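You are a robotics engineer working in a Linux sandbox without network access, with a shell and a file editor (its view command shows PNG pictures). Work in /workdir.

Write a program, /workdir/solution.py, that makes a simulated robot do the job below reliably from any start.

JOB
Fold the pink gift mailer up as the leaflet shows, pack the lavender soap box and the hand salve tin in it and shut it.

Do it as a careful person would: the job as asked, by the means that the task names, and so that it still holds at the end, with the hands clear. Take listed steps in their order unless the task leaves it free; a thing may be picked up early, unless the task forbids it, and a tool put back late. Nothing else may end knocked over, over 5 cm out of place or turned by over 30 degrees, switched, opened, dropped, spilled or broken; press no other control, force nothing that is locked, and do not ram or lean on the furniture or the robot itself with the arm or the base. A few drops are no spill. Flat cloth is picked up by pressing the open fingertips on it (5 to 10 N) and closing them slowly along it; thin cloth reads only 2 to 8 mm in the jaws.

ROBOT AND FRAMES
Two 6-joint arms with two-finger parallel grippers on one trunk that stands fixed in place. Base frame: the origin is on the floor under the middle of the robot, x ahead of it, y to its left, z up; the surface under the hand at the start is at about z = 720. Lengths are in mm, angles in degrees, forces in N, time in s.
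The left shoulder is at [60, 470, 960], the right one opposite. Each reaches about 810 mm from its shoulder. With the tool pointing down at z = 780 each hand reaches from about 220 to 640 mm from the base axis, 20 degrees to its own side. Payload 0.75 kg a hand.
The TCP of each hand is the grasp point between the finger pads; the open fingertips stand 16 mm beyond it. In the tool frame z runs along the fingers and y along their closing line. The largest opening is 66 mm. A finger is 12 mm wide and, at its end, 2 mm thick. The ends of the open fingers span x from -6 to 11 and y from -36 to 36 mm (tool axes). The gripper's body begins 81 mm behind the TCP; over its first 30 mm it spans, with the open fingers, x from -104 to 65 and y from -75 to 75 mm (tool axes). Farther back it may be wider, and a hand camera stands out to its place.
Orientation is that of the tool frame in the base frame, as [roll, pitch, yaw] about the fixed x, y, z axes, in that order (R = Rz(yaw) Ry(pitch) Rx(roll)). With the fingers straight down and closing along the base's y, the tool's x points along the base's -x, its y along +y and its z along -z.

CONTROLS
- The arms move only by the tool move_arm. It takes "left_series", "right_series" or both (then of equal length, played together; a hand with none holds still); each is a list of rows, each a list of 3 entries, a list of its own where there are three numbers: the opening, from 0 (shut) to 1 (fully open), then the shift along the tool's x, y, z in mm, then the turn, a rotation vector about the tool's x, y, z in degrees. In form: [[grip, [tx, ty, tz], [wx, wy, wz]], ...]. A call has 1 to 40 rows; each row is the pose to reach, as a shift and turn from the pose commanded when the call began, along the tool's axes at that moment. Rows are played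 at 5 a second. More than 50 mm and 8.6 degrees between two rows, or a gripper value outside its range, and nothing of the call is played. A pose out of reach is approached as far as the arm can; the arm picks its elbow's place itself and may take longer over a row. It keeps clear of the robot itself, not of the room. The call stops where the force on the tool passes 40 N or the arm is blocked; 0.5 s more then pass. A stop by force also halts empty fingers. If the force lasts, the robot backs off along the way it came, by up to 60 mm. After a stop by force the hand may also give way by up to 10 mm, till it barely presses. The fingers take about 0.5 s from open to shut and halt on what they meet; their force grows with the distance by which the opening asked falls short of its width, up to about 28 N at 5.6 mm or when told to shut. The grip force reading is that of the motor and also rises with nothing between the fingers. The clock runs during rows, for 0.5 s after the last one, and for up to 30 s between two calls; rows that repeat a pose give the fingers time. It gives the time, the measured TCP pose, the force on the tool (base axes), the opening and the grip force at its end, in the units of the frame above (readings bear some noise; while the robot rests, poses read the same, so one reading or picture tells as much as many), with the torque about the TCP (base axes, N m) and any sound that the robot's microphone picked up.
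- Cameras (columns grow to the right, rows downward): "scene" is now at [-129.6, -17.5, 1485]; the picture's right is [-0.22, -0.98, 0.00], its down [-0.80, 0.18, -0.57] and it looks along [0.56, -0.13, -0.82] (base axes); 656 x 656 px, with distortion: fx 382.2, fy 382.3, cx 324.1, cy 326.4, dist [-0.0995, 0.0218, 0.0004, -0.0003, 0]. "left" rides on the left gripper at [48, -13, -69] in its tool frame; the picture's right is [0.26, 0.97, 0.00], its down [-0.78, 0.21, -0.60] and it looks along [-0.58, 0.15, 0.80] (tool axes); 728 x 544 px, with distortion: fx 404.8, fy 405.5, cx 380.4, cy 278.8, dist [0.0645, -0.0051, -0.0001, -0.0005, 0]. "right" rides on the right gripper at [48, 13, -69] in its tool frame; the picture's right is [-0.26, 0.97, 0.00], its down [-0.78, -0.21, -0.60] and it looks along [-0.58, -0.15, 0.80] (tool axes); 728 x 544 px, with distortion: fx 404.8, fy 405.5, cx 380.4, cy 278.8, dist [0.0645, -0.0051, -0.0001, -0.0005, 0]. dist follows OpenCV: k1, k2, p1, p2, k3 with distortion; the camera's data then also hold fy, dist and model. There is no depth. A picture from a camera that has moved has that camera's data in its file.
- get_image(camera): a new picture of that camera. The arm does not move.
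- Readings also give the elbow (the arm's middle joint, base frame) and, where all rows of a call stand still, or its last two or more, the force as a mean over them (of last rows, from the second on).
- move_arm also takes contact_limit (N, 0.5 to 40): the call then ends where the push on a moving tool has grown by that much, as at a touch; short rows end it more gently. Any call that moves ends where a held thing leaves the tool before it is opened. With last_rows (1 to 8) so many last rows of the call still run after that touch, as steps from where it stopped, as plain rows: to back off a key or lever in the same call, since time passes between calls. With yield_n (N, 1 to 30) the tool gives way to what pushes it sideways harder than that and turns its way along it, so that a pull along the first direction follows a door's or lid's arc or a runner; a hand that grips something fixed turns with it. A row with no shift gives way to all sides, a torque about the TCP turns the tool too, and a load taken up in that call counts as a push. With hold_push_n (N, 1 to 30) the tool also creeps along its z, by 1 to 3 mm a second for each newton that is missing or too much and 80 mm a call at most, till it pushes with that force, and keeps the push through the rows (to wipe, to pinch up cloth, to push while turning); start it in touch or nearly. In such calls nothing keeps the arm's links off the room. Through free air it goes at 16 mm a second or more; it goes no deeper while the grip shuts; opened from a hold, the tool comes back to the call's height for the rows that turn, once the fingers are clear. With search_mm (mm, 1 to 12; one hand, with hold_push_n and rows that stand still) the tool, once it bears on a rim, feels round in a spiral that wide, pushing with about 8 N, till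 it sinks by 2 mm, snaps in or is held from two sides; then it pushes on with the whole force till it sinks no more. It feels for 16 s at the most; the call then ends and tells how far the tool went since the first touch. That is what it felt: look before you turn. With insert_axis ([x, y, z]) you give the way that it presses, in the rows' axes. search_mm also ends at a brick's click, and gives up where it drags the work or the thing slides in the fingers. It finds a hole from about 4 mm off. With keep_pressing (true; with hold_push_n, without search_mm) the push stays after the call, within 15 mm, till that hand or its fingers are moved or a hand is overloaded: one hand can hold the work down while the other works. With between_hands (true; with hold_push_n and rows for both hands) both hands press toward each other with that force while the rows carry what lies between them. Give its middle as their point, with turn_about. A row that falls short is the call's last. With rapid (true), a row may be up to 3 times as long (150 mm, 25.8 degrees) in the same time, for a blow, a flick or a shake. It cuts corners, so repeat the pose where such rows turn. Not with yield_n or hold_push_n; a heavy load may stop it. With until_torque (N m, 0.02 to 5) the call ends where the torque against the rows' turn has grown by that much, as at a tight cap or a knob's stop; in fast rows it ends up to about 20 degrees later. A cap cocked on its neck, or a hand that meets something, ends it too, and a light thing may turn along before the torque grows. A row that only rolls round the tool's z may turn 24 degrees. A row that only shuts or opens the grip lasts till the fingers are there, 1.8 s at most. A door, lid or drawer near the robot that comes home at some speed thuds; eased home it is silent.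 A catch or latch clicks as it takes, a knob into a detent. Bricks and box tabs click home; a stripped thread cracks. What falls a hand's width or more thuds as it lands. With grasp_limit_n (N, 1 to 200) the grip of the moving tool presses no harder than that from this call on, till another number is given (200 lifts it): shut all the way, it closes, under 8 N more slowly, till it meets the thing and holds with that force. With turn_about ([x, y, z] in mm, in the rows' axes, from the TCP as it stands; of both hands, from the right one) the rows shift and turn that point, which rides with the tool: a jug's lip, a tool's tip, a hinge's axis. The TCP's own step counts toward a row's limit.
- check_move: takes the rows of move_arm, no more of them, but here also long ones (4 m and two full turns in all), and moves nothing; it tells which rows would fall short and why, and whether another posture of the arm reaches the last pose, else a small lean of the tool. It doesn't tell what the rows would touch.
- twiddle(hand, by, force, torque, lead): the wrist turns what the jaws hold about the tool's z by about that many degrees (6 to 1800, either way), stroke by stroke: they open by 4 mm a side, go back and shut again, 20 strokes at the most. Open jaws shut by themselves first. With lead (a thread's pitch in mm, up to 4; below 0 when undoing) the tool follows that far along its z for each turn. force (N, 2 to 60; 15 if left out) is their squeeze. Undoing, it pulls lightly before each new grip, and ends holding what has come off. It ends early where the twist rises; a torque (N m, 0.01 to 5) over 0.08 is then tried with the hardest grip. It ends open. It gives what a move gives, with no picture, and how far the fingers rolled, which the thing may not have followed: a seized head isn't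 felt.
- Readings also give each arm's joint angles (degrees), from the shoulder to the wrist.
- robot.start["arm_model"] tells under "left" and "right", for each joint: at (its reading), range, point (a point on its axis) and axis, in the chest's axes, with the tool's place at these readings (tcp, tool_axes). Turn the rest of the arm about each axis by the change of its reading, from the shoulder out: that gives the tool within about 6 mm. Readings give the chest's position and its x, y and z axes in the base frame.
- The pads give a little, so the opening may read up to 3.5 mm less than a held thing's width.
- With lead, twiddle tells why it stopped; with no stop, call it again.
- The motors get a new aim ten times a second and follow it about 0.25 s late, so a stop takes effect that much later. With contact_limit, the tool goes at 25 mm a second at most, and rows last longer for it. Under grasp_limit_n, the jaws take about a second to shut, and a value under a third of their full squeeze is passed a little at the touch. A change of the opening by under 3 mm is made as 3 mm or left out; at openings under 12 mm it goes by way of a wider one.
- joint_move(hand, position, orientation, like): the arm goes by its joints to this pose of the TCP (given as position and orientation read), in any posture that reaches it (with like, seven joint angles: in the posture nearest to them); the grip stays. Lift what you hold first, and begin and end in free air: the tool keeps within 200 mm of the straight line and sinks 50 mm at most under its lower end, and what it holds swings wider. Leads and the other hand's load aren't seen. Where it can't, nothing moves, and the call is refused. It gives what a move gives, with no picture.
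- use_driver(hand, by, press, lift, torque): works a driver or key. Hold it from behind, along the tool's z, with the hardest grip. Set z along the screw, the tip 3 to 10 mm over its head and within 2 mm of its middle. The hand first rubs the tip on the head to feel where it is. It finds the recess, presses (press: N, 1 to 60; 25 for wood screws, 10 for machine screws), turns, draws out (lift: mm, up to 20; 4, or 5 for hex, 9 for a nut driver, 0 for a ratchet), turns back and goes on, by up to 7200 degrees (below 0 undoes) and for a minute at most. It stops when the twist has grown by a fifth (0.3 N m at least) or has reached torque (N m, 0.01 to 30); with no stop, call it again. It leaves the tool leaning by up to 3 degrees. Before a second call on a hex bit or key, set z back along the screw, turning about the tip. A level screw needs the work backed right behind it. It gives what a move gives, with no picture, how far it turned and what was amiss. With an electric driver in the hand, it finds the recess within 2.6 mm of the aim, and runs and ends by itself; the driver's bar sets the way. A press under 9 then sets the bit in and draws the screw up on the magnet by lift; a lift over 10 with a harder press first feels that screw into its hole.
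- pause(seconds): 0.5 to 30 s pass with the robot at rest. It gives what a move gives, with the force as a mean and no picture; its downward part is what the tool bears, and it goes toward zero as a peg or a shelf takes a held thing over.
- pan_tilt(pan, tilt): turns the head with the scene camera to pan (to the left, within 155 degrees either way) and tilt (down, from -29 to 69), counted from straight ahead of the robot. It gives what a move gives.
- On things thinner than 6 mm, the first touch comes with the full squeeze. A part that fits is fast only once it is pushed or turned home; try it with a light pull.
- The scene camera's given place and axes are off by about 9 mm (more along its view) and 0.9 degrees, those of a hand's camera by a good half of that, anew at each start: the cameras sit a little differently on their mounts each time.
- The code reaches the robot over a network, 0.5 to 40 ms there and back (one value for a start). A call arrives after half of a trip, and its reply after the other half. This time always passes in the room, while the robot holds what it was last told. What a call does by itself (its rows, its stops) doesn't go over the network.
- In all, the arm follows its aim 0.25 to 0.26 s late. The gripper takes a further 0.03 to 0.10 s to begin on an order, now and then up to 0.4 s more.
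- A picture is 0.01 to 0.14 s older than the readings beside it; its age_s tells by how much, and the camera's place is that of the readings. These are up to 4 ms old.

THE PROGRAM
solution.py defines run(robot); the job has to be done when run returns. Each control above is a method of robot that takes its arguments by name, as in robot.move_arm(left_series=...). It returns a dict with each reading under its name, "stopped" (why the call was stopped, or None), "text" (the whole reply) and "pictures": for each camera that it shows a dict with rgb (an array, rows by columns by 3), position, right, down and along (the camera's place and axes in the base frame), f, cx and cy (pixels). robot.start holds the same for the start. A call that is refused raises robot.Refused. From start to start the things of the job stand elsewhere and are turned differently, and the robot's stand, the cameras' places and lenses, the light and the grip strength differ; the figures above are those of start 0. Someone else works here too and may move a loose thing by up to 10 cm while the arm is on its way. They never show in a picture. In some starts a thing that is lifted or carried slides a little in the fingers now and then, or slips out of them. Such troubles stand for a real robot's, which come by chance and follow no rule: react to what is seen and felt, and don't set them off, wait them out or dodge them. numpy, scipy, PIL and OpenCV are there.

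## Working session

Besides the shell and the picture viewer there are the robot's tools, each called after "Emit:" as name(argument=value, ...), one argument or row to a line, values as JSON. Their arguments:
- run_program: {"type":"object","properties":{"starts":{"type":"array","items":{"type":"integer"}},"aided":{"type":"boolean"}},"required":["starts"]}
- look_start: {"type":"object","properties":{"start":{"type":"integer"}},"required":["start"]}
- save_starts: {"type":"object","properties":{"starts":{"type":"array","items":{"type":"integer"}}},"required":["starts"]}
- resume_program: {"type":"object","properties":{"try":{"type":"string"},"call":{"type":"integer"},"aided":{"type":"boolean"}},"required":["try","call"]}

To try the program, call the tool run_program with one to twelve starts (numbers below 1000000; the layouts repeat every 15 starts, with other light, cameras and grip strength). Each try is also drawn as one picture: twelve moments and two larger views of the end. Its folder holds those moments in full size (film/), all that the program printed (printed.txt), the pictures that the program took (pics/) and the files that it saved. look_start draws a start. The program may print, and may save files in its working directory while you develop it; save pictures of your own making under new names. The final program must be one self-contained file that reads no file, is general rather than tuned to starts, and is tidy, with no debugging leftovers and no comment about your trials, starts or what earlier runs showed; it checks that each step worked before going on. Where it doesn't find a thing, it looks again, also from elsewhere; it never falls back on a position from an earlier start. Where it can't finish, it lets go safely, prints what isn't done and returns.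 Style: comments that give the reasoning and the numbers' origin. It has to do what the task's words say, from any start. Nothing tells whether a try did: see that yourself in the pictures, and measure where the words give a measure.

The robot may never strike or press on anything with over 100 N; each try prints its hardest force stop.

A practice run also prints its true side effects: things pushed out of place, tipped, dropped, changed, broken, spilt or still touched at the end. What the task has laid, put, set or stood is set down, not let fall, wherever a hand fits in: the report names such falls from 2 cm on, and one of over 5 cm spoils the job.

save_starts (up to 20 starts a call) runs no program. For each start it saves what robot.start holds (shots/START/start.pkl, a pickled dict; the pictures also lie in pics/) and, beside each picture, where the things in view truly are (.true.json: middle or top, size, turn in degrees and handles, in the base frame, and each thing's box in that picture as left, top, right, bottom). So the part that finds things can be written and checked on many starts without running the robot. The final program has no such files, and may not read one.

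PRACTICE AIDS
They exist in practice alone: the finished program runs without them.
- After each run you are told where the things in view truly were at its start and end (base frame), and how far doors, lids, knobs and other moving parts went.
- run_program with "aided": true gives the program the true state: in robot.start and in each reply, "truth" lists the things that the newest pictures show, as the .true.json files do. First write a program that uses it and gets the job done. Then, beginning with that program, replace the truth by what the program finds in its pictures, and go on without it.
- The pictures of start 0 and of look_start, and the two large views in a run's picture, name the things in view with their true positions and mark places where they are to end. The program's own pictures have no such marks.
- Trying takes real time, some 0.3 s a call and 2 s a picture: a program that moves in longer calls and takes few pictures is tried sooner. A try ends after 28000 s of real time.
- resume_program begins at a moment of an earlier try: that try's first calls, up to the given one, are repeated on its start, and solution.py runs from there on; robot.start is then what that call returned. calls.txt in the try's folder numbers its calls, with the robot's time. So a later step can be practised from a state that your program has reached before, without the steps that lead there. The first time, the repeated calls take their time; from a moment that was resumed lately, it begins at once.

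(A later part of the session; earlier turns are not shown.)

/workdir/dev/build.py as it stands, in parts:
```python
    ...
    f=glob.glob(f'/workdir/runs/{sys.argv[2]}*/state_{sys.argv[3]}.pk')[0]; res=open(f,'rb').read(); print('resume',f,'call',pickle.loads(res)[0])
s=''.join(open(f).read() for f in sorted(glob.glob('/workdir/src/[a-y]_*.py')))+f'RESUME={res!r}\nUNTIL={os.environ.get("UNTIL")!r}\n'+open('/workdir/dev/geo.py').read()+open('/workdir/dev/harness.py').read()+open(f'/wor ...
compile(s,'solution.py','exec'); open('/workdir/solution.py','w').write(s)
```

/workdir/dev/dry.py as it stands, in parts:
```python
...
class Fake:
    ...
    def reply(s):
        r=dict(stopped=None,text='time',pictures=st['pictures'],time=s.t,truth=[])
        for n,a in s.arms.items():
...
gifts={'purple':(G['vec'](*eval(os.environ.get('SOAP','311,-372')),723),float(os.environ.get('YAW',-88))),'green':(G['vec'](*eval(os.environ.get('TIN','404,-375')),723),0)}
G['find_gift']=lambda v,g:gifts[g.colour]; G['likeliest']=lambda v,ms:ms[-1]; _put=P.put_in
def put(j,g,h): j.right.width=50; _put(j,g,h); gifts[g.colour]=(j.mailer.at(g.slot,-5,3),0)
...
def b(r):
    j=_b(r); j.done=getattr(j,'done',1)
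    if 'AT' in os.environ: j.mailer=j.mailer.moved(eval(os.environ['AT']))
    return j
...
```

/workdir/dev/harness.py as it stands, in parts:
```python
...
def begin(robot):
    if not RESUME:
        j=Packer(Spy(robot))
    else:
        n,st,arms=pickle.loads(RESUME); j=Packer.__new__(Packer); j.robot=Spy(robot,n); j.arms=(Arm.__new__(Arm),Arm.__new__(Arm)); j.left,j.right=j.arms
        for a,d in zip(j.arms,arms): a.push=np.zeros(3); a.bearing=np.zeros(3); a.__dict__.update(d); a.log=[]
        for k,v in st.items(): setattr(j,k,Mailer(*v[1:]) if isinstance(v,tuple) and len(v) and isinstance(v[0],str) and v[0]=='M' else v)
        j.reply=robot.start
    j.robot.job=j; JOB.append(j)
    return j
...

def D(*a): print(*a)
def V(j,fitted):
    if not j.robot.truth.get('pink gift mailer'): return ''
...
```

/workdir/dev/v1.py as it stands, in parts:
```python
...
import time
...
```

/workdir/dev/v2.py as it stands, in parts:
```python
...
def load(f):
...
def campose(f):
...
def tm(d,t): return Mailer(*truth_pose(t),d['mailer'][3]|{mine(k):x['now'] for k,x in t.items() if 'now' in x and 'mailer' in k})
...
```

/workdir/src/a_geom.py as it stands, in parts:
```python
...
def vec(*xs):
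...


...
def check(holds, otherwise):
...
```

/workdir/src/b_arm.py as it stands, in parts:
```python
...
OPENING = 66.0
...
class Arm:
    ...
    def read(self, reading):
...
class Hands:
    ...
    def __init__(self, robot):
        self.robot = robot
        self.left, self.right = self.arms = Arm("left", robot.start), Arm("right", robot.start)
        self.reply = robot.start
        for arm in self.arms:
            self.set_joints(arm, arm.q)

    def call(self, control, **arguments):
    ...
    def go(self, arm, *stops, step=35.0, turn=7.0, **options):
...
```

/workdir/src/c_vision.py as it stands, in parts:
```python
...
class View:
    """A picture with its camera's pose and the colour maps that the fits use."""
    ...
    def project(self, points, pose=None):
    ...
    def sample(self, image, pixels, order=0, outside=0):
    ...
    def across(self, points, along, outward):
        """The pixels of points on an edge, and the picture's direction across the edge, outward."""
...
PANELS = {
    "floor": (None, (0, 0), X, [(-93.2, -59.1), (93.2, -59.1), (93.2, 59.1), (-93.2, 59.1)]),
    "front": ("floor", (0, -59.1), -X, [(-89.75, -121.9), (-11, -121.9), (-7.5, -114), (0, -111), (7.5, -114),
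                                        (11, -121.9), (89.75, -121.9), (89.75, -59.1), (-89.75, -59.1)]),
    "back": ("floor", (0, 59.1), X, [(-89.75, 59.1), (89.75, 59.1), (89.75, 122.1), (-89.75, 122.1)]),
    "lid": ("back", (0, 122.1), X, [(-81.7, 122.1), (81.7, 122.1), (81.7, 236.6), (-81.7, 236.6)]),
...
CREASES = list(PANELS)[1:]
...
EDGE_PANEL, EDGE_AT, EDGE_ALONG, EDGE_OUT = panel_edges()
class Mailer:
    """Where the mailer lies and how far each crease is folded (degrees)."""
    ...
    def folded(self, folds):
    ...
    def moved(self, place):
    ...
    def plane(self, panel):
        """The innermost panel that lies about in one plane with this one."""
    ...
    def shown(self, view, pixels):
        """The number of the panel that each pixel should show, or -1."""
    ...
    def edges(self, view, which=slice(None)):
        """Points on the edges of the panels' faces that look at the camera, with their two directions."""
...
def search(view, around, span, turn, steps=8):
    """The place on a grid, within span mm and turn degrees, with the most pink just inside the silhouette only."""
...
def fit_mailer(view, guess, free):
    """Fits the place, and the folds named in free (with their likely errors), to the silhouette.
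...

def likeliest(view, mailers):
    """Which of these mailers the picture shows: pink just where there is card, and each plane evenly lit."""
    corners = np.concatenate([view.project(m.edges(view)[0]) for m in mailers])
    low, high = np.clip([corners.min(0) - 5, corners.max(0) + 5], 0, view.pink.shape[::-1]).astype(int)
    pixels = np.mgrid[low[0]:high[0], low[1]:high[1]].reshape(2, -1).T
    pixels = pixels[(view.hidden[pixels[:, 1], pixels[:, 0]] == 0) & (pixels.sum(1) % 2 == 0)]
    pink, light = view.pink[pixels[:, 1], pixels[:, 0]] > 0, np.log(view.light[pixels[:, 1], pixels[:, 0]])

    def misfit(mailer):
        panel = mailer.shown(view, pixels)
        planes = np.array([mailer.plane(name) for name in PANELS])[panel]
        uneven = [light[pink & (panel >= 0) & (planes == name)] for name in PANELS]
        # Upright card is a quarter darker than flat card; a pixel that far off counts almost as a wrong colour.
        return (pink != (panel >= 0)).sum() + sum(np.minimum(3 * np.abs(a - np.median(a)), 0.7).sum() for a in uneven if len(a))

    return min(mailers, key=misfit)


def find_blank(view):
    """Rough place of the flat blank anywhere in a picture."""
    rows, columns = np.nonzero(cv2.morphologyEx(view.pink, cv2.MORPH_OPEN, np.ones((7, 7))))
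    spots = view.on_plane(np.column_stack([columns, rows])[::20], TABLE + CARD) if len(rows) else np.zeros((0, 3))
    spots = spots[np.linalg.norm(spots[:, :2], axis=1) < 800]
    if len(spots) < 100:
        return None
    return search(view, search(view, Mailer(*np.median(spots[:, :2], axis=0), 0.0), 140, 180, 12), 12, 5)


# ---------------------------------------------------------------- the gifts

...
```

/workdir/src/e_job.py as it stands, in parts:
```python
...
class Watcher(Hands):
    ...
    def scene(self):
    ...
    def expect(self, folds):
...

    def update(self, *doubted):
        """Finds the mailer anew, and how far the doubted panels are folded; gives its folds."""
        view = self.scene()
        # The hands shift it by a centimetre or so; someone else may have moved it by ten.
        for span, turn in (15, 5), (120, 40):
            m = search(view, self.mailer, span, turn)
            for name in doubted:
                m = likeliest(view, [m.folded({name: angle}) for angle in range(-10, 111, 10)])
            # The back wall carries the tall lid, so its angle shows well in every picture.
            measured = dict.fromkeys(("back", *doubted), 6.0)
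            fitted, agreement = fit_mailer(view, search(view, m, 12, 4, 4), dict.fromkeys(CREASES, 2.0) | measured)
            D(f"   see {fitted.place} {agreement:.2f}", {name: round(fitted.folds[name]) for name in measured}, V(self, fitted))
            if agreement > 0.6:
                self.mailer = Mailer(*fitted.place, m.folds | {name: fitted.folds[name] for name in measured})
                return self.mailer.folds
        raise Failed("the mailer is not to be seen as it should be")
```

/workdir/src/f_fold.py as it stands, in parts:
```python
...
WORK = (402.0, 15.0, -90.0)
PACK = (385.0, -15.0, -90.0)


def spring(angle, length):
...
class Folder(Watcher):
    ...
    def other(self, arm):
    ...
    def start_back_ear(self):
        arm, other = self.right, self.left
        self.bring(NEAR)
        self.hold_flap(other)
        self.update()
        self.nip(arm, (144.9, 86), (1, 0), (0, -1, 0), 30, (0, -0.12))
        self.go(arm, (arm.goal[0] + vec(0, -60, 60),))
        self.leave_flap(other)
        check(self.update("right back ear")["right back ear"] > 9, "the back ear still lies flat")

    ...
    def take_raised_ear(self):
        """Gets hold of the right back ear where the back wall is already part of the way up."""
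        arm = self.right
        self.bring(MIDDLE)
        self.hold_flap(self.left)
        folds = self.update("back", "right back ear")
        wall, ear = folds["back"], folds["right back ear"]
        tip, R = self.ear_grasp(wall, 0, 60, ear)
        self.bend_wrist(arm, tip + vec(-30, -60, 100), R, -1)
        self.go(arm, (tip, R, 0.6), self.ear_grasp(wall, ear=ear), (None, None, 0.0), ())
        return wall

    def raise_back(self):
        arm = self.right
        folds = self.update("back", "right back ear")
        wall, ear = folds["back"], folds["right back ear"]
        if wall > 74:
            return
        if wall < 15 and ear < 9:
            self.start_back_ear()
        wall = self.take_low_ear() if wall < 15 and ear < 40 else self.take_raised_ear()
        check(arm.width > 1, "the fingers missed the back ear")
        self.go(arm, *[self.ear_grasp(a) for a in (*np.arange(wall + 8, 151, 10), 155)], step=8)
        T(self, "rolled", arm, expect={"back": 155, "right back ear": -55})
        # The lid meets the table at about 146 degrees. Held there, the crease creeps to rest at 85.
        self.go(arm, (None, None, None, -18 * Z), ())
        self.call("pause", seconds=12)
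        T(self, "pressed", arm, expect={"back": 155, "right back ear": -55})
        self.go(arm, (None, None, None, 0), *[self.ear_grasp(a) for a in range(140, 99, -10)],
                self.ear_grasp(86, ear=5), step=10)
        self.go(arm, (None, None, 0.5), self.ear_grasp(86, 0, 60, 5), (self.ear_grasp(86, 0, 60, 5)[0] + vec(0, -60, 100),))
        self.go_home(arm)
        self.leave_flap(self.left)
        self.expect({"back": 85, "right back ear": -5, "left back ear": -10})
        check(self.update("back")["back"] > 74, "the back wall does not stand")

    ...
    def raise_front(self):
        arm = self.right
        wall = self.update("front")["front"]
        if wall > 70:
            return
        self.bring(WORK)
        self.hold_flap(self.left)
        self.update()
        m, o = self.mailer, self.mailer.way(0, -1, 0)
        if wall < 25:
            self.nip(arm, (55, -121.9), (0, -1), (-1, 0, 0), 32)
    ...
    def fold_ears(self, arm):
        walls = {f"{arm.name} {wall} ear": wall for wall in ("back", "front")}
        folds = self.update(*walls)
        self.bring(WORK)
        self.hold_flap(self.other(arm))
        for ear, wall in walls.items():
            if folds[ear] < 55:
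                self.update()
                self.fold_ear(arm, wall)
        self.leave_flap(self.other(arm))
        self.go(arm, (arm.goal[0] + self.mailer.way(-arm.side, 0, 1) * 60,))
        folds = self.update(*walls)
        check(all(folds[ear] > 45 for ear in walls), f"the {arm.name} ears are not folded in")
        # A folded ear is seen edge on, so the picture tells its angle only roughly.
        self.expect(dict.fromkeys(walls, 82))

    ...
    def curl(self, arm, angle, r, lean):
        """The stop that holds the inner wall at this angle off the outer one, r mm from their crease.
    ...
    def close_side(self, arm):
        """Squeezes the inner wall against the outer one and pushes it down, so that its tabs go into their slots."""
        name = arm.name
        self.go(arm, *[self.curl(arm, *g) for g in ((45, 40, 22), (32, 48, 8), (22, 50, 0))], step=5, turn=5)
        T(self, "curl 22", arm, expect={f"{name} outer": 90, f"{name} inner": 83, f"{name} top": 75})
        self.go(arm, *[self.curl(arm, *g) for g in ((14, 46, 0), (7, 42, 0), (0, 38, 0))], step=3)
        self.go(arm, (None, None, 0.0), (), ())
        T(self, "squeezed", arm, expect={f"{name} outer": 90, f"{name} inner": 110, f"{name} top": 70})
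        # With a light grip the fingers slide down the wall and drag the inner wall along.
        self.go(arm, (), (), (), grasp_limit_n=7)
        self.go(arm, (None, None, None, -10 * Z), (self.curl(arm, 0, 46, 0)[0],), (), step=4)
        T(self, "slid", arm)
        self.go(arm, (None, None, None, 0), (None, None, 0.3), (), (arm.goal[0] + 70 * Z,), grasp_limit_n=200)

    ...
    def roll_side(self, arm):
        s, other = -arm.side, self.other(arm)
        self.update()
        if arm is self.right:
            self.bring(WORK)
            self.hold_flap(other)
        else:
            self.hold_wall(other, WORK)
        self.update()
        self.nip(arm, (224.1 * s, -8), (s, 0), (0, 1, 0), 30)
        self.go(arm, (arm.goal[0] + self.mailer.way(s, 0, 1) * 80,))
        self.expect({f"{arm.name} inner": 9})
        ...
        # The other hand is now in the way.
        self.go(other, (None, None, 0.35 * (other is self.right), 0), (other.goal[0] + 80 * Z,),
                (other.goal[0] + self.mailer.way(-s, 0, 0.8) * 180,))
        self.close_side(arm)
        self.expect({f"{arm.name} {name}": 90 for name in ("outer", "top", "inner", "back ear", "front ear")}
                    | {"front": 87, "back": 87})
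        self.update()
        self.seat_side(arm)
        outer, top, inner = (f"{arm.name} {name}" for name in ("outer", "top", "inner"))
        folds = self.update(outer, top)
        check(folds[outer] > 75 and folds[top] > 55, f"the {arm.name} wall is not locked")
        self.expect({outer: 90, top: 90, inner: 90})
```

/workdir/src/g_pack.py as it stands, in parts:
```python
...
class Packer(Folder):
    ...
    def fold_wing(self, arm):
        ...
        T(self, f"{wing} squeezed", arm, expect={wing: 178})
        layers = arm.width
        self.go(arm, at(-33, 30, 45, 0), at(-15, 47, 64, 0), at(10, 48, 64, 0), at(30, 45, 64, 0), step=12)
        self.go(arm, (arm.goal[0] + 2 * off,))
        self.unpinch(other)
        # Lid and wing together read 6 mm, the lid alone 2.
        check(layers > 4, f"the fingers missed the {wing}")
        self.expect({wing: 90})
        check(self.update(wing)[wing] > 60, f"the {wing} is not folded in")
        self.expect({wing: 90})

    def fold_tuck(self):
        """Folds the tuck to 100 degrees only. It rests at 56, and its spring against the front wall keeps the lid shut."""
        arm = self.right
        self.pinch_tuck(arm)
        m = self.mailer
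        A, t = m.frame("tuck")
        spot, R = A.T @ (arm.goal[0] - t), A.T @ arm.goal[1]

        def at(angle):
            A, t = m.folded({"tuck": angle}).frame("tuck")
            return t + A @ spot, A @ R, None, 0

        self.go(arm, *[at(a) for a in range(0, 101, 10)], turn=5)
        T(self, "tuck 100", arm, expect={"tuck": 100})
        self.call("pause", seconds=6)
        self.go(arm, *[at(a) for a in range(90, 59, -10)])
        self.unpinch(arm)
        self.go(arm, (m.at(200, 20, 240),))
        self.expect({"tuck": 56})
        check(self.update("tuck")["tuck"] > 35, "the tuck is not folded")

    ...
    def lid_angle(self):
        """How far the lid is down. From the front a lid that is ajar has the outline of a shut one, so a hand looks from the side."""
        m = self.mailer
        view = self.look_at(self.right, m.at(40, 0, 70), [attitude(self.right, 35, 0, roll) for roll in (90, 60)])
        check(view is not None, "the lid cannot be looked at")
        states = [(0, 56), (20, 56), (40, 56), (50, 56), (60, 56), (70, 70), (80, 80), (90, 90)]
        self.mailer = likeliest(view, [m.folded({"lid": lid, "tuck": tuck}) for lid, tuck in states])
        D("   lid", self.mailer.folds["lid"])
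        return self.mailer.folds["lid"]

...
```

View /workdir/pics/m.png

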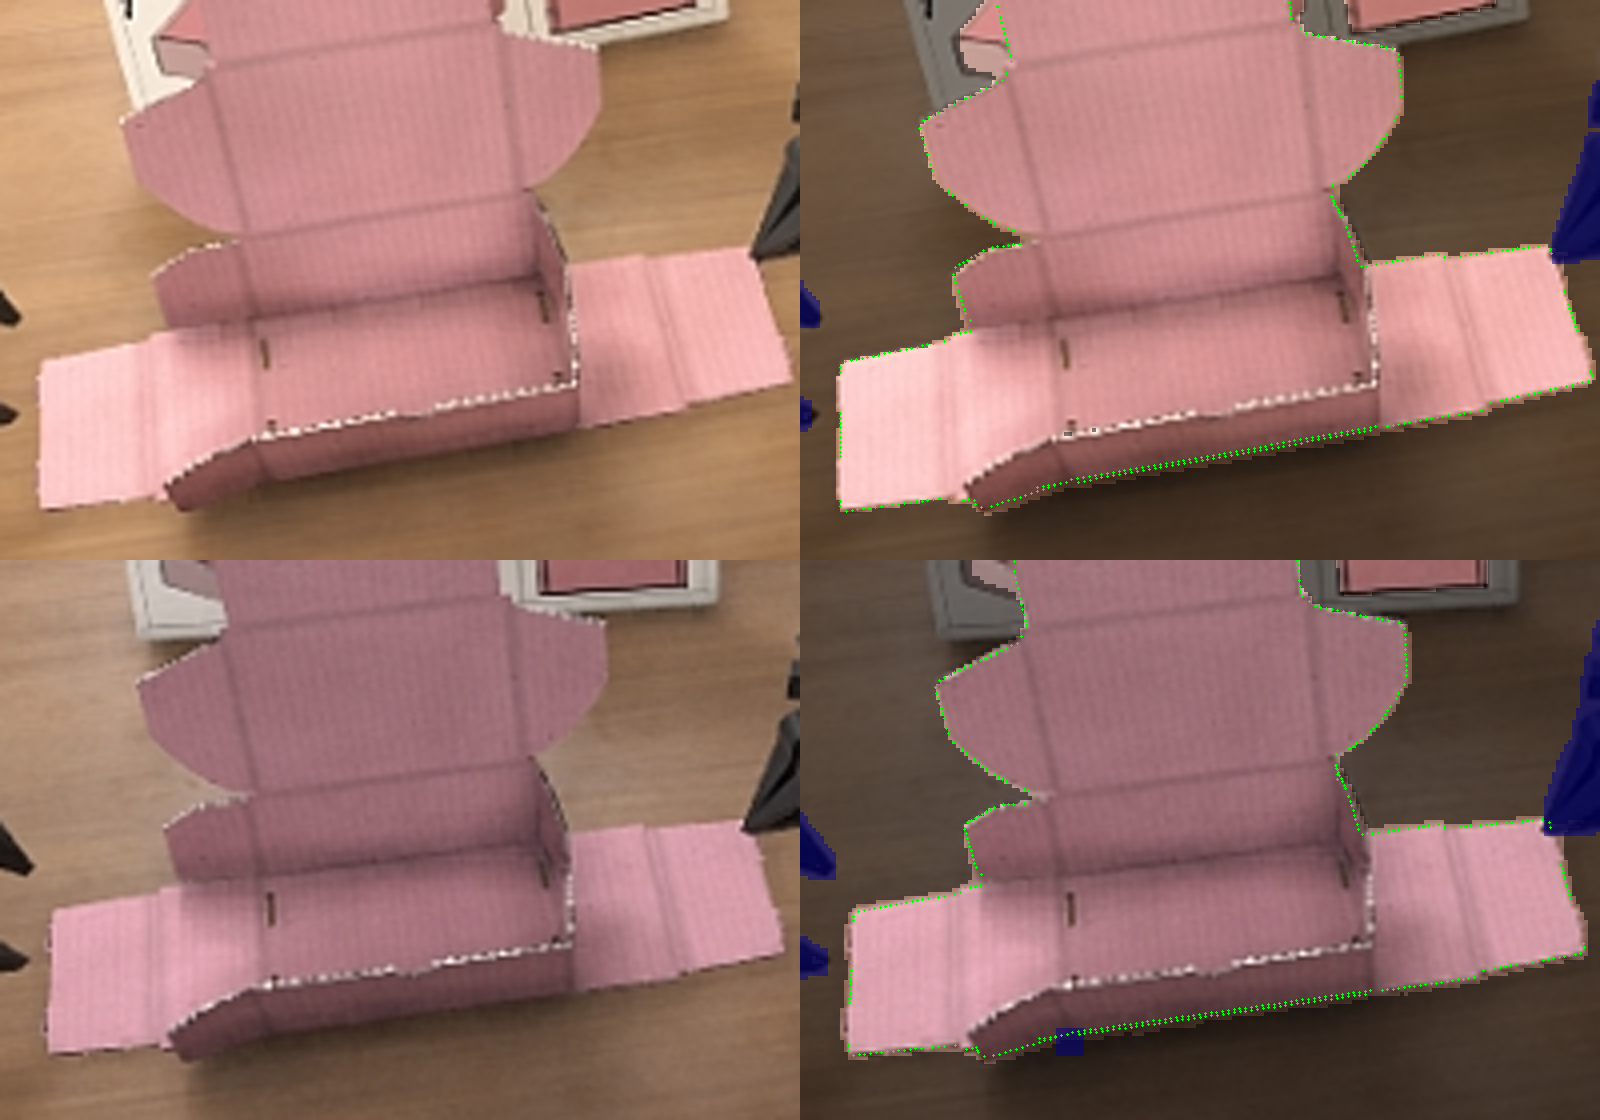

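```bash
cd /workdir && python3 - <<'E'
p='src/c_vision.py'; s=open(p).read()
old=s[s.index("def likeliest"):s.index("def find_blank")]
new='''def likeliest(view, mailers):
    """Which of these mailers the picture shows: pink just where there is card, each plane evenly lit, and
    a line or a step in the light along each edge."""
    corners = np.concatenate([view.project(m.edges(view)[0]) for m in mailers])
    low, high = np.clip([corners.min(0) - 5, corners.max(0) + 5], 0, view.pink.shape[::-1]).astype(int)
    pixels = np.mgrid[low[0]:high[0], low[1]:high[1]].reshape(2, -1).T
    pixels = pixels[(view.hidden[pixels[:, 1], pixels[:, 0]] == 0) & (pixels.sum(1) % 2 == 0)]
    brightness = np.log(view.light)
    contrast = cv2.morphologyEx(brightness, cv2.MORPH_GRADIENT, np.ones((3, 3)))
    pink, light = view.pink[pixels[:, 1], pixels[:, 0]] > 0, brightness[pixels[:, 1], pixels[:, 0]]

    def misfit(mailer):
        panel = mailer.shown(view, pixels)
        planes = np.array([mailer.plane(name) for name in PANELS])[panel]
        shades = [light[pink & (panel >= 0) & (planes == name)] for name in PANELS]
        # Upright card is a quarter darker than flat card; a pixel that far off counts almost as a wrong colour.
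        uneven = sum(np.minimum(3 * np.abs(a - np.median(a)), 0.7).sum() for a in shades if len(a))
        at, n = view.across(*mailer.edges(view))
        in_view = (mailer.shown(view, at - 0.3 * n) == EDGE_PANEL) & (view.sample(view.hidden, at, outside=1) == 0)
        in_view &= mailer.shown(view, at + n) >= 0
        # Across three pixels the light changes by 5 % at most on plain card, and by over 15 % at a cut edge.
        plain = np.clip(1 - view.sample(contrast, at[in_view], 1) / 0.08, -1, 1).sum()
        return (pink != (panel >= 0)).sum() + uneven + EW * plain

    return min(mailers, key=misfit)


EW = 4
'''
s=s.replace(old,new); open(p,'w').write(s)
E
cat > dev/v9.py <<'E'
__name__='x'
exec(open('/workdir/dev/v2.py').read())
from multiprocessing import Pool
def one(a):
    global EW
    f,pose=a; d,t=load(f)
    if 'pink gift mailer' not in t: return []
    T=tm(d,t); v=View(d['pic'],pose or d['pose'],3); M=Mailer(*d['mailer']); T=T if pose else T.moved(M.place)
    T,a=fit_mailer(v,search(v,T,15,5,5),dict.fromkeys(CREASES,1.)); out=[]
    if a<.7: return []
    for k in CREASES:
        if k in('lid','left inner','right inner') or 'ear' in k and (T.folds[k.split()[0]+' outer']>20 or T.folds['front']<60) or 'top' in k and T.folds[k.split()[0]+' outer']<50 or ('wing' in k or k=='tuck') and T.folds['left outer']<50 or 'outer' in k and T.folds['left front ear']<50 or k in('back','front') and T.folds['left front ear']>50: continue
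        r=[]
        for EW in (0,2,4,8): r.append(likeliest(v,[T.folded({k:x}) for x in range(-10,111,10)]).folds[k])
        out.append((f[5:8]+f[-15:-10],k,round(T.folds[k]),r))
    return out
jobs=[]
for cal,runs in ((sorted(glob.glob('runs/062*/p*scene.pkl'))[0],['064']),(sorted(glob.glob('runs/020*/p*scene.pkl'))[0],['037','051','053','059'])):
    pose=campose(cal); jobs+=[(f,pose) for f in sorted(sum((glob.glob(f'runs/{r}*/p*scene.pkl') for r in runs),[]))][::2]
jobs+=[(f,None) for f in sorted(glob.glob('runs/067*/p1[0-2]*scene.pkl'))]
print(len(jobs))
with Pool(2) as p: R=sum(p.map(one,jobs),[])
for x in R:
    if max(abs(a-x[2]) for a in x[3])>16: print(*x)
print(len(R))
E
time python3 dev/v9.py
```

```text
cal 344
cal 308
33Traceback (most recent call last):
  File "/workdir/dev/v9.py", line 22, in <module>
    with Pool(2) as p: R=sum(p.map(one,jobs),[])
                             ~~~~~^^^^^^^^^^
    return self._map_async(func, iterable, mapstar, chunksize).get()
           ~~~~~~~~~~~~~~~~~~~~~~~~~~~~~~~~~~~~~~~~~~~~~~~~~~~~~~~^^
    raise self._value
    put(task)
    ~~~^^^^^^
    self._send_bytes(_ForkingPickler.dumps(obj))
                     ~~~~~~~~~~~~~~~~~~~~~^^^^^
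    cls(buf, protocol).dump(obj)
    ~~~~~~~~~~~~~~~~~~~~~~~^^^^^
_pickle.PicklingError: Can't pickle <function one at 0x7fa4190937e0>: import of module 'x' failed

real	0m3.602s
user	0m3.681s
sys	0m0.113s
```

```bash
cd /workdir && sed -i 's/^with Pool(2) as p: R=sum(p.map(one,jobs),\[\])/R=sum(map(one,jobs),[])/' dev/v9.py && time python3 dev/v9.py
```

```text
cal 344
cal 308
33
064/p037 front 0 [40, 40, 40, 40]
064/p037 back 0 [0, 0, 0, 60]
064/p056 back 0 [0, 0, 20, 20]
064/p078 front 1 [10, 10, 10, 20]
064/p078 back 86 [90, 50, 50, 50]
064/p171 back 88 [80, 80, 90, 40]
064/p171 right top 80 [30, 30, 60, 60]
064/p179 right top 86 [30, 30, 80, 80]
064/p208 back 89 [90, 90, 60, 60]
064/p208 right top 85 [50, 80, 80, 80]
064/p208 left top 81 [40, 60, 90, 90]
064/p214 back 89 [90, 90, 90, 60]
064/p214 right top 85 [30, 80, 80, 80]
064/p214 right wing 1 [10, 10, 10, 90]
064/p214 left top 93 [40, 70, 100, 100]
064/p223 front 0 [0, 0, -10, 40]
064/p223 back 89 [90, 90, 90, 60]
064/p223 right top 85 [30, 80, 80, 80]
064/p223 left top 93 [60, 60, 60, 60]
064/p246 front 1 [-10, -10, -10, 40]
064/p246 back 90 [90, 90, 90, 60]
064/p246 right top 85 [30, 80, 80, 80]
064/p246 right wing 91 [110, 90, 60, 60]
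064/p246 left top 93 [60, 70, 70, 70]
064/p246 left wing 91 [90, 90, 60, 60]
064/p268 right top 85 [-10, 90, 90, 90]
064/p268 right wing 91 [70, 90, 90, 90]
064/p268 left top 93 [0, 50, 50, 50]
064/p268 left wing 90 [80, 60, 60, 50]
037/p096 front 86 [80, 80, 50, 50]
037/p096 right back ear 80 [80, 80, 80, 0]
037/p107 front 86 [80, 80, 50, 50]
037/p119 front 86 [80, 80, 50, 50]
037/p119 right back ear 80 [80, 80, 80, 0]
051/p125 right back ear 81 [80, 80, 80, 0]
051/p125 right outer 0 [0, 0, 0, 90]
051/p125 left back ear 82 [80, 80, 80, 0]
051/p125 left front ear 86 [110, 100, 100, 100]
053/p198 right top 93 [80, 110, 110, 110]
053/p198 left outer 89 [110, 90, 90, 80]
053/p198 left top 81 [40, 0, 100, 100]
059/p245 right top 93 [110, 110, 110, 110]
059/p245 right wing 89 [90, 90, 90, 50]
059/p245 left top 93 [30, 100, 100, 100]
059/p245 left wing 91 [110, 90, 90, 90]
059/p260 right top 93 [100, 30, 30, 30]
059/p260 right wing 88 [70, 90, 90, 90]
059/p260 left top 93 [10, 60, 60, 60]
059/p260 left wing 91 [80, 80, 80, 70]
067/p109 front 85 [90, 90, 90, 50]
067/p109 left back ear -1 [40, 40, 0, 0]
067/p110 front 91 [90, 90, 90, 50]
067/p110 right back ear 0 [40, 0, 0, 0]
067/p110 left back ear -1 [40, 40, 0, 0]
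067/p114 front 88 [90, 90, 90, 50]
067/p114 left back ear -1 [40, 40, 0, 0]
067/p118 front 91 [90, 90, 90, 50]
067/p118 right back ear 79 [80, 80, 80, 0]
067/p118 left back ear -1 [40, 40, 40, 0]
067/p124 right back ear 79 [80, 80, 80, 100]
067/p124 right front ear 81 [40, 100, 80, 80]
067/p124 left back ear -1 [40, 40, 40, 0]
067/p124 left front ear -12 [-10, -10, -10, 90]
067/p109 front 85 [90, 90, 90, 50]
067/p109 right back ear -3 [0, 10, 10, 100]
067/p109 left back ear -4 [40, 40, 40, 40]
067/p110 front 89 [90, 90, 90, 50]
067/p110 right back ear -3 [0, 0, 0, 20]
067/p110 left back ear -4 [40, 40, 40, 40]
067/p114 front 89 [90, 90, 50, 50]
067/p114 left back ear -4 [40, 40, 0, 0]
067/p118 front 89 [90, 90, 90, 50]
067/p118 left back ear -4 [40, 40, 0, 0]
067/p124 right front ear 82 [110, 80, 80, 80]
067/p124 left back ear -4 [40, 40, 0, 0]
162
real	1m35.462s
user	1m35.413s
sys	0m0.172s
```

```bash
cd /workdir && grep -h -i "heard\|click" runs/0[3-6]*/printed.txt | cut -c1-110 | sed 's/MSG [0-9]*//' | sort | uniq -c | sort -rn | head; grep -n -i "heard\|click\|squeezed\|slid\|seated" runs/064*/printed.txt | cut -c1-200; python3 - <<'E'
p='/workdir/dev/v9.py'; s=open(p).read()
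s=s.replace("for x in range(-10,111,10)]","for x in ((-10,0,85) if 'ear' in k else (0,90) if 'wing' in k else (0,56) if k=='tuck' else range(0,101,10))]").replace("(0,2,4,8)","(0,1,2)").replace("if k in('lid','left inner','right inner')","if k in('lid','left inner','right inner','left top','right top')")
open(p,'w').write(s)
E
python3 dev/v9.py
```

```text
      4     heard: click, click
63:[167] squeezed: | off [1.3 0.5] 0.3 tilt 1 z 725.0 | r miss [ 1 1 -1] F [-2 2 0] w 8 f-/right outer:-0 f-/right top:1 f+/right inner:-1
64:   MSG 169 heard: click, click
65:[169] slid: B=87 rT=80 rI=101 | off [3.6 0.3] -0.3 | r miss [ 4 -1 -3] F [ 3 -1 8] w 9 f-/right outer:0 f+/right inner:-1
67:[173] seated: rT=86 rI=94 | off [0. 0.] 0.0 tilt 1 z 723.0 | r miss [ 1 -0 0] F [-2 2 17] w 0 f+/right top:-0 f-/right top:-0 f+/right inner:-1 f-/right inner:-0
82:   MSG 202 heard: click, click
85:[204] squeezed: | off [-1.6 2. ] -0.9 tilt 1 z 724.0 | l miss [-1 -1 -0] F [ 4 2 -0] w 8 f+/left outer:-1 f+/left top:-0 f-/left inner:-0
86:[206] slid: B=89 | off [-3.6 1.2] -0.3 | l miss [-4 -2 -4] F [-0 -1 9] w 9 f+/left outer:-0 f-/left inner:0
88:[210] seated: lT=92 lI=87 | off [0. 0.] 0.0 tilt 1 z 723.0 | l miss [-1 -1 -0] F [ 2 1 18] w 0 d405/tuck:-1 f+/left top:-0 f-/left top:-0 f+/left inner:-0 f-/left inner:-0
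102:[235] right wing squeezed: B=90 rW=172 lW=-1 | off [0. 1.] -0.6 tilt 1 z 722.0 | r miss [ 4 1 -5] F [ 7 -6 4] w 6 f+/right wing:-2
105:[243] left wing squeezed: lW=172 | off [0.2 0.9] -0.0 | l miss [-2 -0 0] F [-6 -6 4] w 6 f+/lid:-0 f-/left wing:-1
cal 344
cal 308
33
064/p037 front 0 [40, 40, 40]
064/p078 back 86 [90, 90, 50]
037/p119 left back ear 53 [85, 85, 85]
067/p124 right front ear 82 [-10, 85, 85]
144
```

```bash
cd /workdir && python3 - <<'E'
p='src/c_vision.py'; s=open(p).read()
s=s.replace('''def likeliest(view, mailers):
    """Which of these mailers the picture shows: pink just where there is card, each plane evenly lit, and
    a line or a step in the light along each edge."""
''','''def likeliest(view, mailer, doubted, angles):
    """The mailer with the doubted panel at that one of these angles which the picture bears out best:
    pink just where there is card, each plane evenly lit, and a line or a step along the panel's edges."""
    mailers = [mailer.folded({doubted: angle}) for angle in angles]
    own = list(PANELS).index(doubted)
''')
s=s.replace('''view.across(*mailer.edges(view))
        in_view = (mailer.shown(view, at - 0.3 * n) == EDGE_PANEL) &''','''view.across(*mailer.edges(view, EDGE_PANEL == own))
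        in_view = (mailer.shown(view, at - 0.3 * n) == own) &''')
s=s.replace("    return min(mailers, key=misfit)","    global MIS; MIS=[round(misfit(m)) for m in mailers]\n    return min(mailers, key=misfit)")
open(p,'w').write(s)
p='/workdir/dev/v9.py'; s=open(p).read()
import re
s=s.replace("for EW in (0,1,2): r.append(likeliest(v,[T.folded({k:x}) for x in ((-10,0,85) if 'ear' in k else (0,90) if 'wing' in k else (0,56) if k=='tuck' else range(0,101,10))]).folds[k])",
"""H=(-10,0,85) if 'ear' in k else (0,90) if 'wing' in k else (0,56) if k=='tuck' else range(0,101,10)
        for EW in (0,2,4,8):
            likeliest(v,T,k,H); near=np.abs(np.array(H)-T.folds[k])<25; r.append(int(np.min(np.array(MIS)[~near])-np.min(np.array(MIS)[near],initial=9999)))""").replace("if max(abs(a-x[2]) for a in x[3])>16","if min(x[3])<25")
open(p,'w').write(s)
E
python3 dev/v9.py
```

```text
cal 344
cal 308
33
064/p037 front 0 [-50, -63, -77, -105]
064/p208 left wing 1 [0, 0, 0, 0]
064/p214 right wing 1 [154, 107, 58, -38]
064/p223 left wing 1 [162, 121, 80, -2]
064/p268 right wing 91 [59, 34, 9, -40]
064/p268 left wing 90 [73, 21, -32, -138]
037/p096 left back ear -10 [66, 33, 6, -47]
037/p119 front 86 [228, 159, 90, -48]
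037/p119 left back ear 53 [-8077, -8140, -8204, -8332]
053/p198 left wing 1 [0, 0, 0, 0]
059/p260 tuck 71 [47, 14, -20, -87]
059/p260 right wing 88 [2, 76, 150, 298]
059/p260 left wing 91 [1, 2, 4, 7]
067/p109 right back ear 0 [89, 57, 25, -38]
067/p109 left back ear -1 [45, 18, -9, -63]
067/p110 right back ear 0 [86, 52, 19, -50]
067/p110 left back ear -1 [44, 17, -8, -59]
067/p114 right back ear -1 [105, 75, 45, -17]
067/p114 left back ear -1 [40, 19, -3, -44]
067/p118 left back ear -1 [47, 15, -15, -78]
067/p124 right front ear 81 [19, 46, 72, 126]
067/p124 left back ear -1 [58, 29, 0, -58]
067/p109 right back ear -3 [111, 76, 41, -28]
067/p109 left back ear -4 [67, 32, -1, -68]
067/p110 right back ear -3 [112, 79, 46, -20]
067/p110 left back ear -4 [66, 29, -7, -80]
067/p114 right back ear -3 [121, 90, 58, -5]
067/p114 left back ear -4 [48, 19, -10, -67]
067/p118 left back ear -4 [57, 32, 8, -41]
067/p124 right front ear 82 [-7, 12, 30, 67]
067/p124 left back ear -4 [78, 50, 23, -34]
144
```

```bash
cd /workdir && python3 - <<'E'
p='src/c_vision.py'; s=open(p).read()
s=s.replace('''    own = list(PANELS).index(doubted)
''','''    own, (_, crease, axis, _) = list(PANELS).index(doubted), PANELS[doubted]
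    cut = (EDGE_PANEL == own) & (np.abs(np.cross(EDGE_AT - vec(*crease, 0), axis)[:, 2]) > 8)
''').replace("mailer.edges(view, EDGE_PANEL == own)","mailer.edges(view, cut)").replace("""        in_view &= mailer.shown(view, at + n) >= 0
""","")
open(p,'w').write(s)
E
python3 dev/v9.py
```

```text
cal 344
cal 308
33
064/p037 front 0 [-50, -94, -165, -310]
064/p208 left wing 1 [0, 0, 0, 0]
037/p119 left back ear 53 [-8077, -8119, -8161, -8245]
053/p198 left wing 1 [0, 0, 0, 0]
059/p260 tuck 71 [47, 21, -4, -56]
059/p260 right wing 88 [2, 68, 134, 266]
059/p260 left wing 91 [1, 2, 4, 7]
067/p124 right front ear 81 [19, 59, 98, 172]
067/p110 right back ear -3 [112, 88, 63, 15]
067/p124 right front ear 82 [-7, 21, 47, 101]
144
```

```bash
cd /workdir && grep -n -B3 -A14 "squeezed" /tmp/src_backup_064/f_fold.py | sed -n 1,60p; grep -l "20 */ *OPENING\|20/66" dev/e*.py; cat dev/e24.py dev/e25.py dev/e26.py dev/e27.py dev/e28.py | cut -c1-260
```

```text
293-        self.go(arm, curl(14, 46, 0), curl(7, 42, 0), curl(0, 38, 0), step=3)
294-        T(self, "curl 0", arm, expect={f"{name} outer": 90, f"{name} inner": 110, f"{name} top": 70})
295-        self.go(arm, (None, None, 0.0), (), ())
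296:        T(self, "squeezed", arm)
297-        self.go(arm, (), (), (), grasp_limit_n=7)
298-        self.go(arm, (None, None, None, -10 * Z), (curl(0, 46, 0)[0],), (), step=4)
299-        T(self, "slid", arm)
300-        self.go(arm, (None, None, None, 0), (None, None, 0.3), (), (arm.goal[0] + 70 * Z,), grasp_limit_n=200)
301-        T(self, "rolled", arm)
302-        self.seat_wall(arm)
303-
304-    def seat_wall(self, arm):
305-        s = -arm.side
306-        self.update()
307-        m = self.mailer
308-        R = self.tool((0.1 * s, -0.34, 1), (1, 0, 0), (0, -1, 0))
309-        self.go(arm, (m.at(87 * s, -5, 85), R, 0.0))
310-        self.go(arm, (m.at(87 * s, -5, 68),), (None, None, None, -18 * Z), (), (), step=5)
def run(robot):
    j=begin(robot)
    j.raise_side(j.left,j.right); mark(j,'left')
def run(robot):
    j=begin(robot)
    j.go(j.left,(j.left.goal[0]+vec(0,150,30),))
    j.update(); print(j.toff)
    j.pack('lavender soap box',-26); j.update(); print(j.robot.truth.get('lavender soap box'))
    j.pack('hand salve tin',31); j.update(); print(j.robot.truth.get('lavender soap box'),j.robot.truth.get('hand salve tin'));  mark(j,'packed')
    j.fold_flaps(); mark(j,'flaps')
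def run(robot):
    j=begin(robot)

    j.both([(j.left.goal[0]+vec(-30,60,40),)],[(j.right.goal[0]+vec(0,-40,110),)])
    j.shut(); j.go(j.right,(j.right.goal[0]+vec(0,-150,40),))
    for k in range(2):
        j.robot.pause(seconds=5); j.update(); print({k:j.mailer.folds[k] for k in('tuck','left wing','right wing','lid')})
    mark(j,'shut')
def run(robot):
    j=begin(robot)
    j.fold_flaps(); mark(j,'flaps')
    j.shut(); j.go(j.right,(j.right.goal[0]+vec(0,-150,40),))
    for k in range(2):
        j.robot.pause(seconds=5); j.update(); print({k:j.mailer.folds[k] for k in('tuck','left wing','right wing','lid')})
    mark(j,'shut')
def run(robot):
    j=begin(robot)
    j.let_go(j.left,(j.left.goal[0]+vec(0,60,60),)); j.update(); j.hold_rim(); j.update()
    j.shut(); j.go(j.right,(j.right.goal[0]+vec(0,-150,40),))
    for k in range(2):
        j.robot.pause(seconds=5); j.update(); print({k:j.mailer.folds[k] for k in('tuck','left wing','right wing','lid')})
    mark(j,'shut')
```

```bash
cd /workdir && python3 - <<'E'
p='src/c_vision.py'; s=open(p).read()
s=s.replace("    global MIS; MIS=[round(misfit(m)) for m in mailers]\n","").replace("EW * plain","3 * plain").replace("\n\nEW = 4\n","\n\n").replace("a line or a step along the panel's edges.","a line or a step along the panel's cut edges.")
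s=s.replace("key=misfit)\n\n\n\ndef","key=misfit)\n\n\ndef")
open(p,'w').write(s)
p='src/e_job.py'; s=open(p).read()
s=s.replace('''    def update(self, *doubted):
        """Finds the mailer anew, and how far the doubted panels are folded; gives its folds."""
''','''    def update(self, doubts=None):
        """Finds the mailer anew and gives its folds. doubts: panels, each with the angles that it may be at.

        Of a panel that is hidden, the first angle is taken."""
        doubts = doubts or {}
''').replace('''            for name in doubted:
                m = likeliest(view, [m.folded({name: angle}) for angle in range(-10, 111, 10)])
''','''            for name, angles in doubts.items():
                m = likeliest(view, m, name, angles)
''').replace('("back", *doubted)','("back", *doubts)')
open(p,'w').write(s)
p='src/b_arm.py'; s=open(p).read()
s=s.replace('''        self.reply = robot.start
        for''','''        self.reply, self.clicks = robot.start, 0
        for''').replace('''        for arm in self.arms:
            arm.read(self.reply)
''','''        self.clicks += sum(line.count("click") for line in self.reply["text"].splitlines() if line.startswith("heard"))
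        for arm in self.arms:
            arm.read(self.reply)
''')
open(p,'w').write(s)
p='src/f_fold.py'; s=open(p).read()
s=s.replace('''PACK = (385.0, -15.0, -90.0)
''','''PACK = (385.0, -15.0, -90.0)
ANY_ANGLE = range(0, 101, 10)
''')
s=s.replace('self.update("right back ear")','self.update({"right back ear": ANY_ANGLE})')
s=s.replace('self.update("back", "right back ear")','self.update({"back": ANY_ANGLE, "right back ear": ANY_ANGLE})')
s=s.replace('self.update("back")','self.update({"back": ANY_ANGLE})').replace('self.update("front")','self.update({"front": ANY_ANGLE})')
s=s.replace("folds = self.update(*walls)\n        self.bring","folds = self.update(dict.fromkeys(walls, (-10, 0, 85)))\n        self.bring").replace("folds = self.update(*walls)","folds = self.update(dict.fromkeys(walls, (85, 0, -10)))")
old=s[s.index("        # With a light grip the fingers slide"):s.index("        self.go(arm, (), (), (), grasp_limit_n=7)")]
s=s.replace(old,'''        # Outer wall, ear and inner wall read 8 or 9 mm; more means that the tabs drag on the floor. Then the
        # fingers shut again while they rise, which lifts the inner wall a little.
        for _ in range(3):
            if arm.width > 11:
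                self.go(arm, (self.curl(arm, 0, 41, 0)[0], None, 22 / OPENING))
                self.go(arm, (self.curl(arm, 0, 35, 0)[0], None, 0.0), (), ())
                T(self, "squeezed again", arm)
        check(6 < arm.width < 12, f"the {name} inner wall does not lie against the outer one")
'''+old)
old=s[s.index("        outer, top, inner = (f"):]
s=s.replace(old,'''        outer = arm.name + " outer"
        check(self.update({outer: (90, 60, 40)})[outer] > 75, f"the {arm.name} wall does not stand")
        check(self.clicks > clicks, f"the tabs of the {arm.name} wall did not click home")
        self.expect({outer: 90})

''')
s=s.replace('''        s, other = -arm.side, self.other(arm)
        self.update()
        if arm is self.right:''','''        s, other, clicks = -arm.side, self.other(arm), self.clicks
        self.update()
        if arm is self.right:''')
open(p,'w').write(s)
p='src/g_pack.py'; s=open(p).read()
s=s.replace("self.update(wing)[wing]","self.update({wing: (90, 0)})[wing]").replace('self.update("tuck")','self.update({"tuck": (56, 0)})')
s=s.replace('''        states = [(0, 56), (20, 56), (40, 56), (50, 56), (60, 56), (70, 70), (80, 80), (90, 90)]
        self.mailer = likeliest(view, [m.folded({"lid": lid, "tuck": tuck}) for lid, tuck in states])
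''','''        self.mailer = likeliest(view, m, "lid", range(0, 91, 10))
        self.expect({"tuck": max(56, self.mailer.folds["lid"])})
''')
open(p,'w').write(s)
p='dev/dry.py'; s=open(p).read()
s=s.replace("G['likeliest']=lambda v,ms:ms[-1]","G['likeliest']=lambda v,m,k,a:m.folded({k:a[-1]})").replace("j.done=getattr(j,'done',1)","j.done=getattr(j,'done',1); j.clicks=0")
open(p,'w').write(s)
p='dev/harness.py'; s=open(p).read()
s=s.replace("        j.reply=robot.start\n","        j.reply=robot.start; j.clicks=getattr(j,'clicks',0)\n").replace("def D(*a): print(*a)","def D(*a):\n    if not a[0].startswith('   press') or abs(float(a[0].split()[3]))>3: print(*a)")
open(p,'w').write(s)
E
grep -n "self.update(" src/* | grep -v "update()"; python3 dev/build.py e40 062 cal >/dev/null; python3 dev/dry.py -q | tail -3; python3 dev/build.py e40
```

```text
src/f_fold.py:141:        check(self.update({"right back ear": ANY_ANGLE})["right back ear"] > 9, "the back ear still lies flat")
src/f_fold.py:171:        folds = self.update({"back": ANY_ANGLE, "right back ear": ANY_ANGLE})
src/f_fold.py:180:        folds = self.update({"back": ANY_ANGLE, "right back ear": ANY_ANGLE})
src/f_fold.py:200:        check(self.update({"back": ANY_ANGLE})["back"] > 74, "the back wall does not stand")
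src/f_fold.py:219:        wall = self.update({"front": ANY_ANGLE})["front"]
src/f_fold.py:247:        check(self.update({"front": ANY_ANGLE})["front"] > 70, "the front wall does not stand")
src/f_fold.py:278:        folds = self.update(dict.fromkeys(walls, (-10, 0, 85)))
src/f_fold.py:287:        folds = self.update(dict.fromkeys(walls, (85, 0, -10)))
src/f_fold.py:409:        check(self.update({outer: (90, 60, 40)})[outer] > 75, f"the {arm.name} wall does not stand")
src/g_pack.py:159:        check(self.update({wing: (90, 0)})[wing] > 60, f"the {wing} is not folded in")
src/g_pack.py:181:        check(self.update({"tuck": (56, 0)})["tuck"] > 35, "the tuck is not folded")
   lid 90
MARK shut call 245 t 542.8000000000003
dry ok, time 547
```

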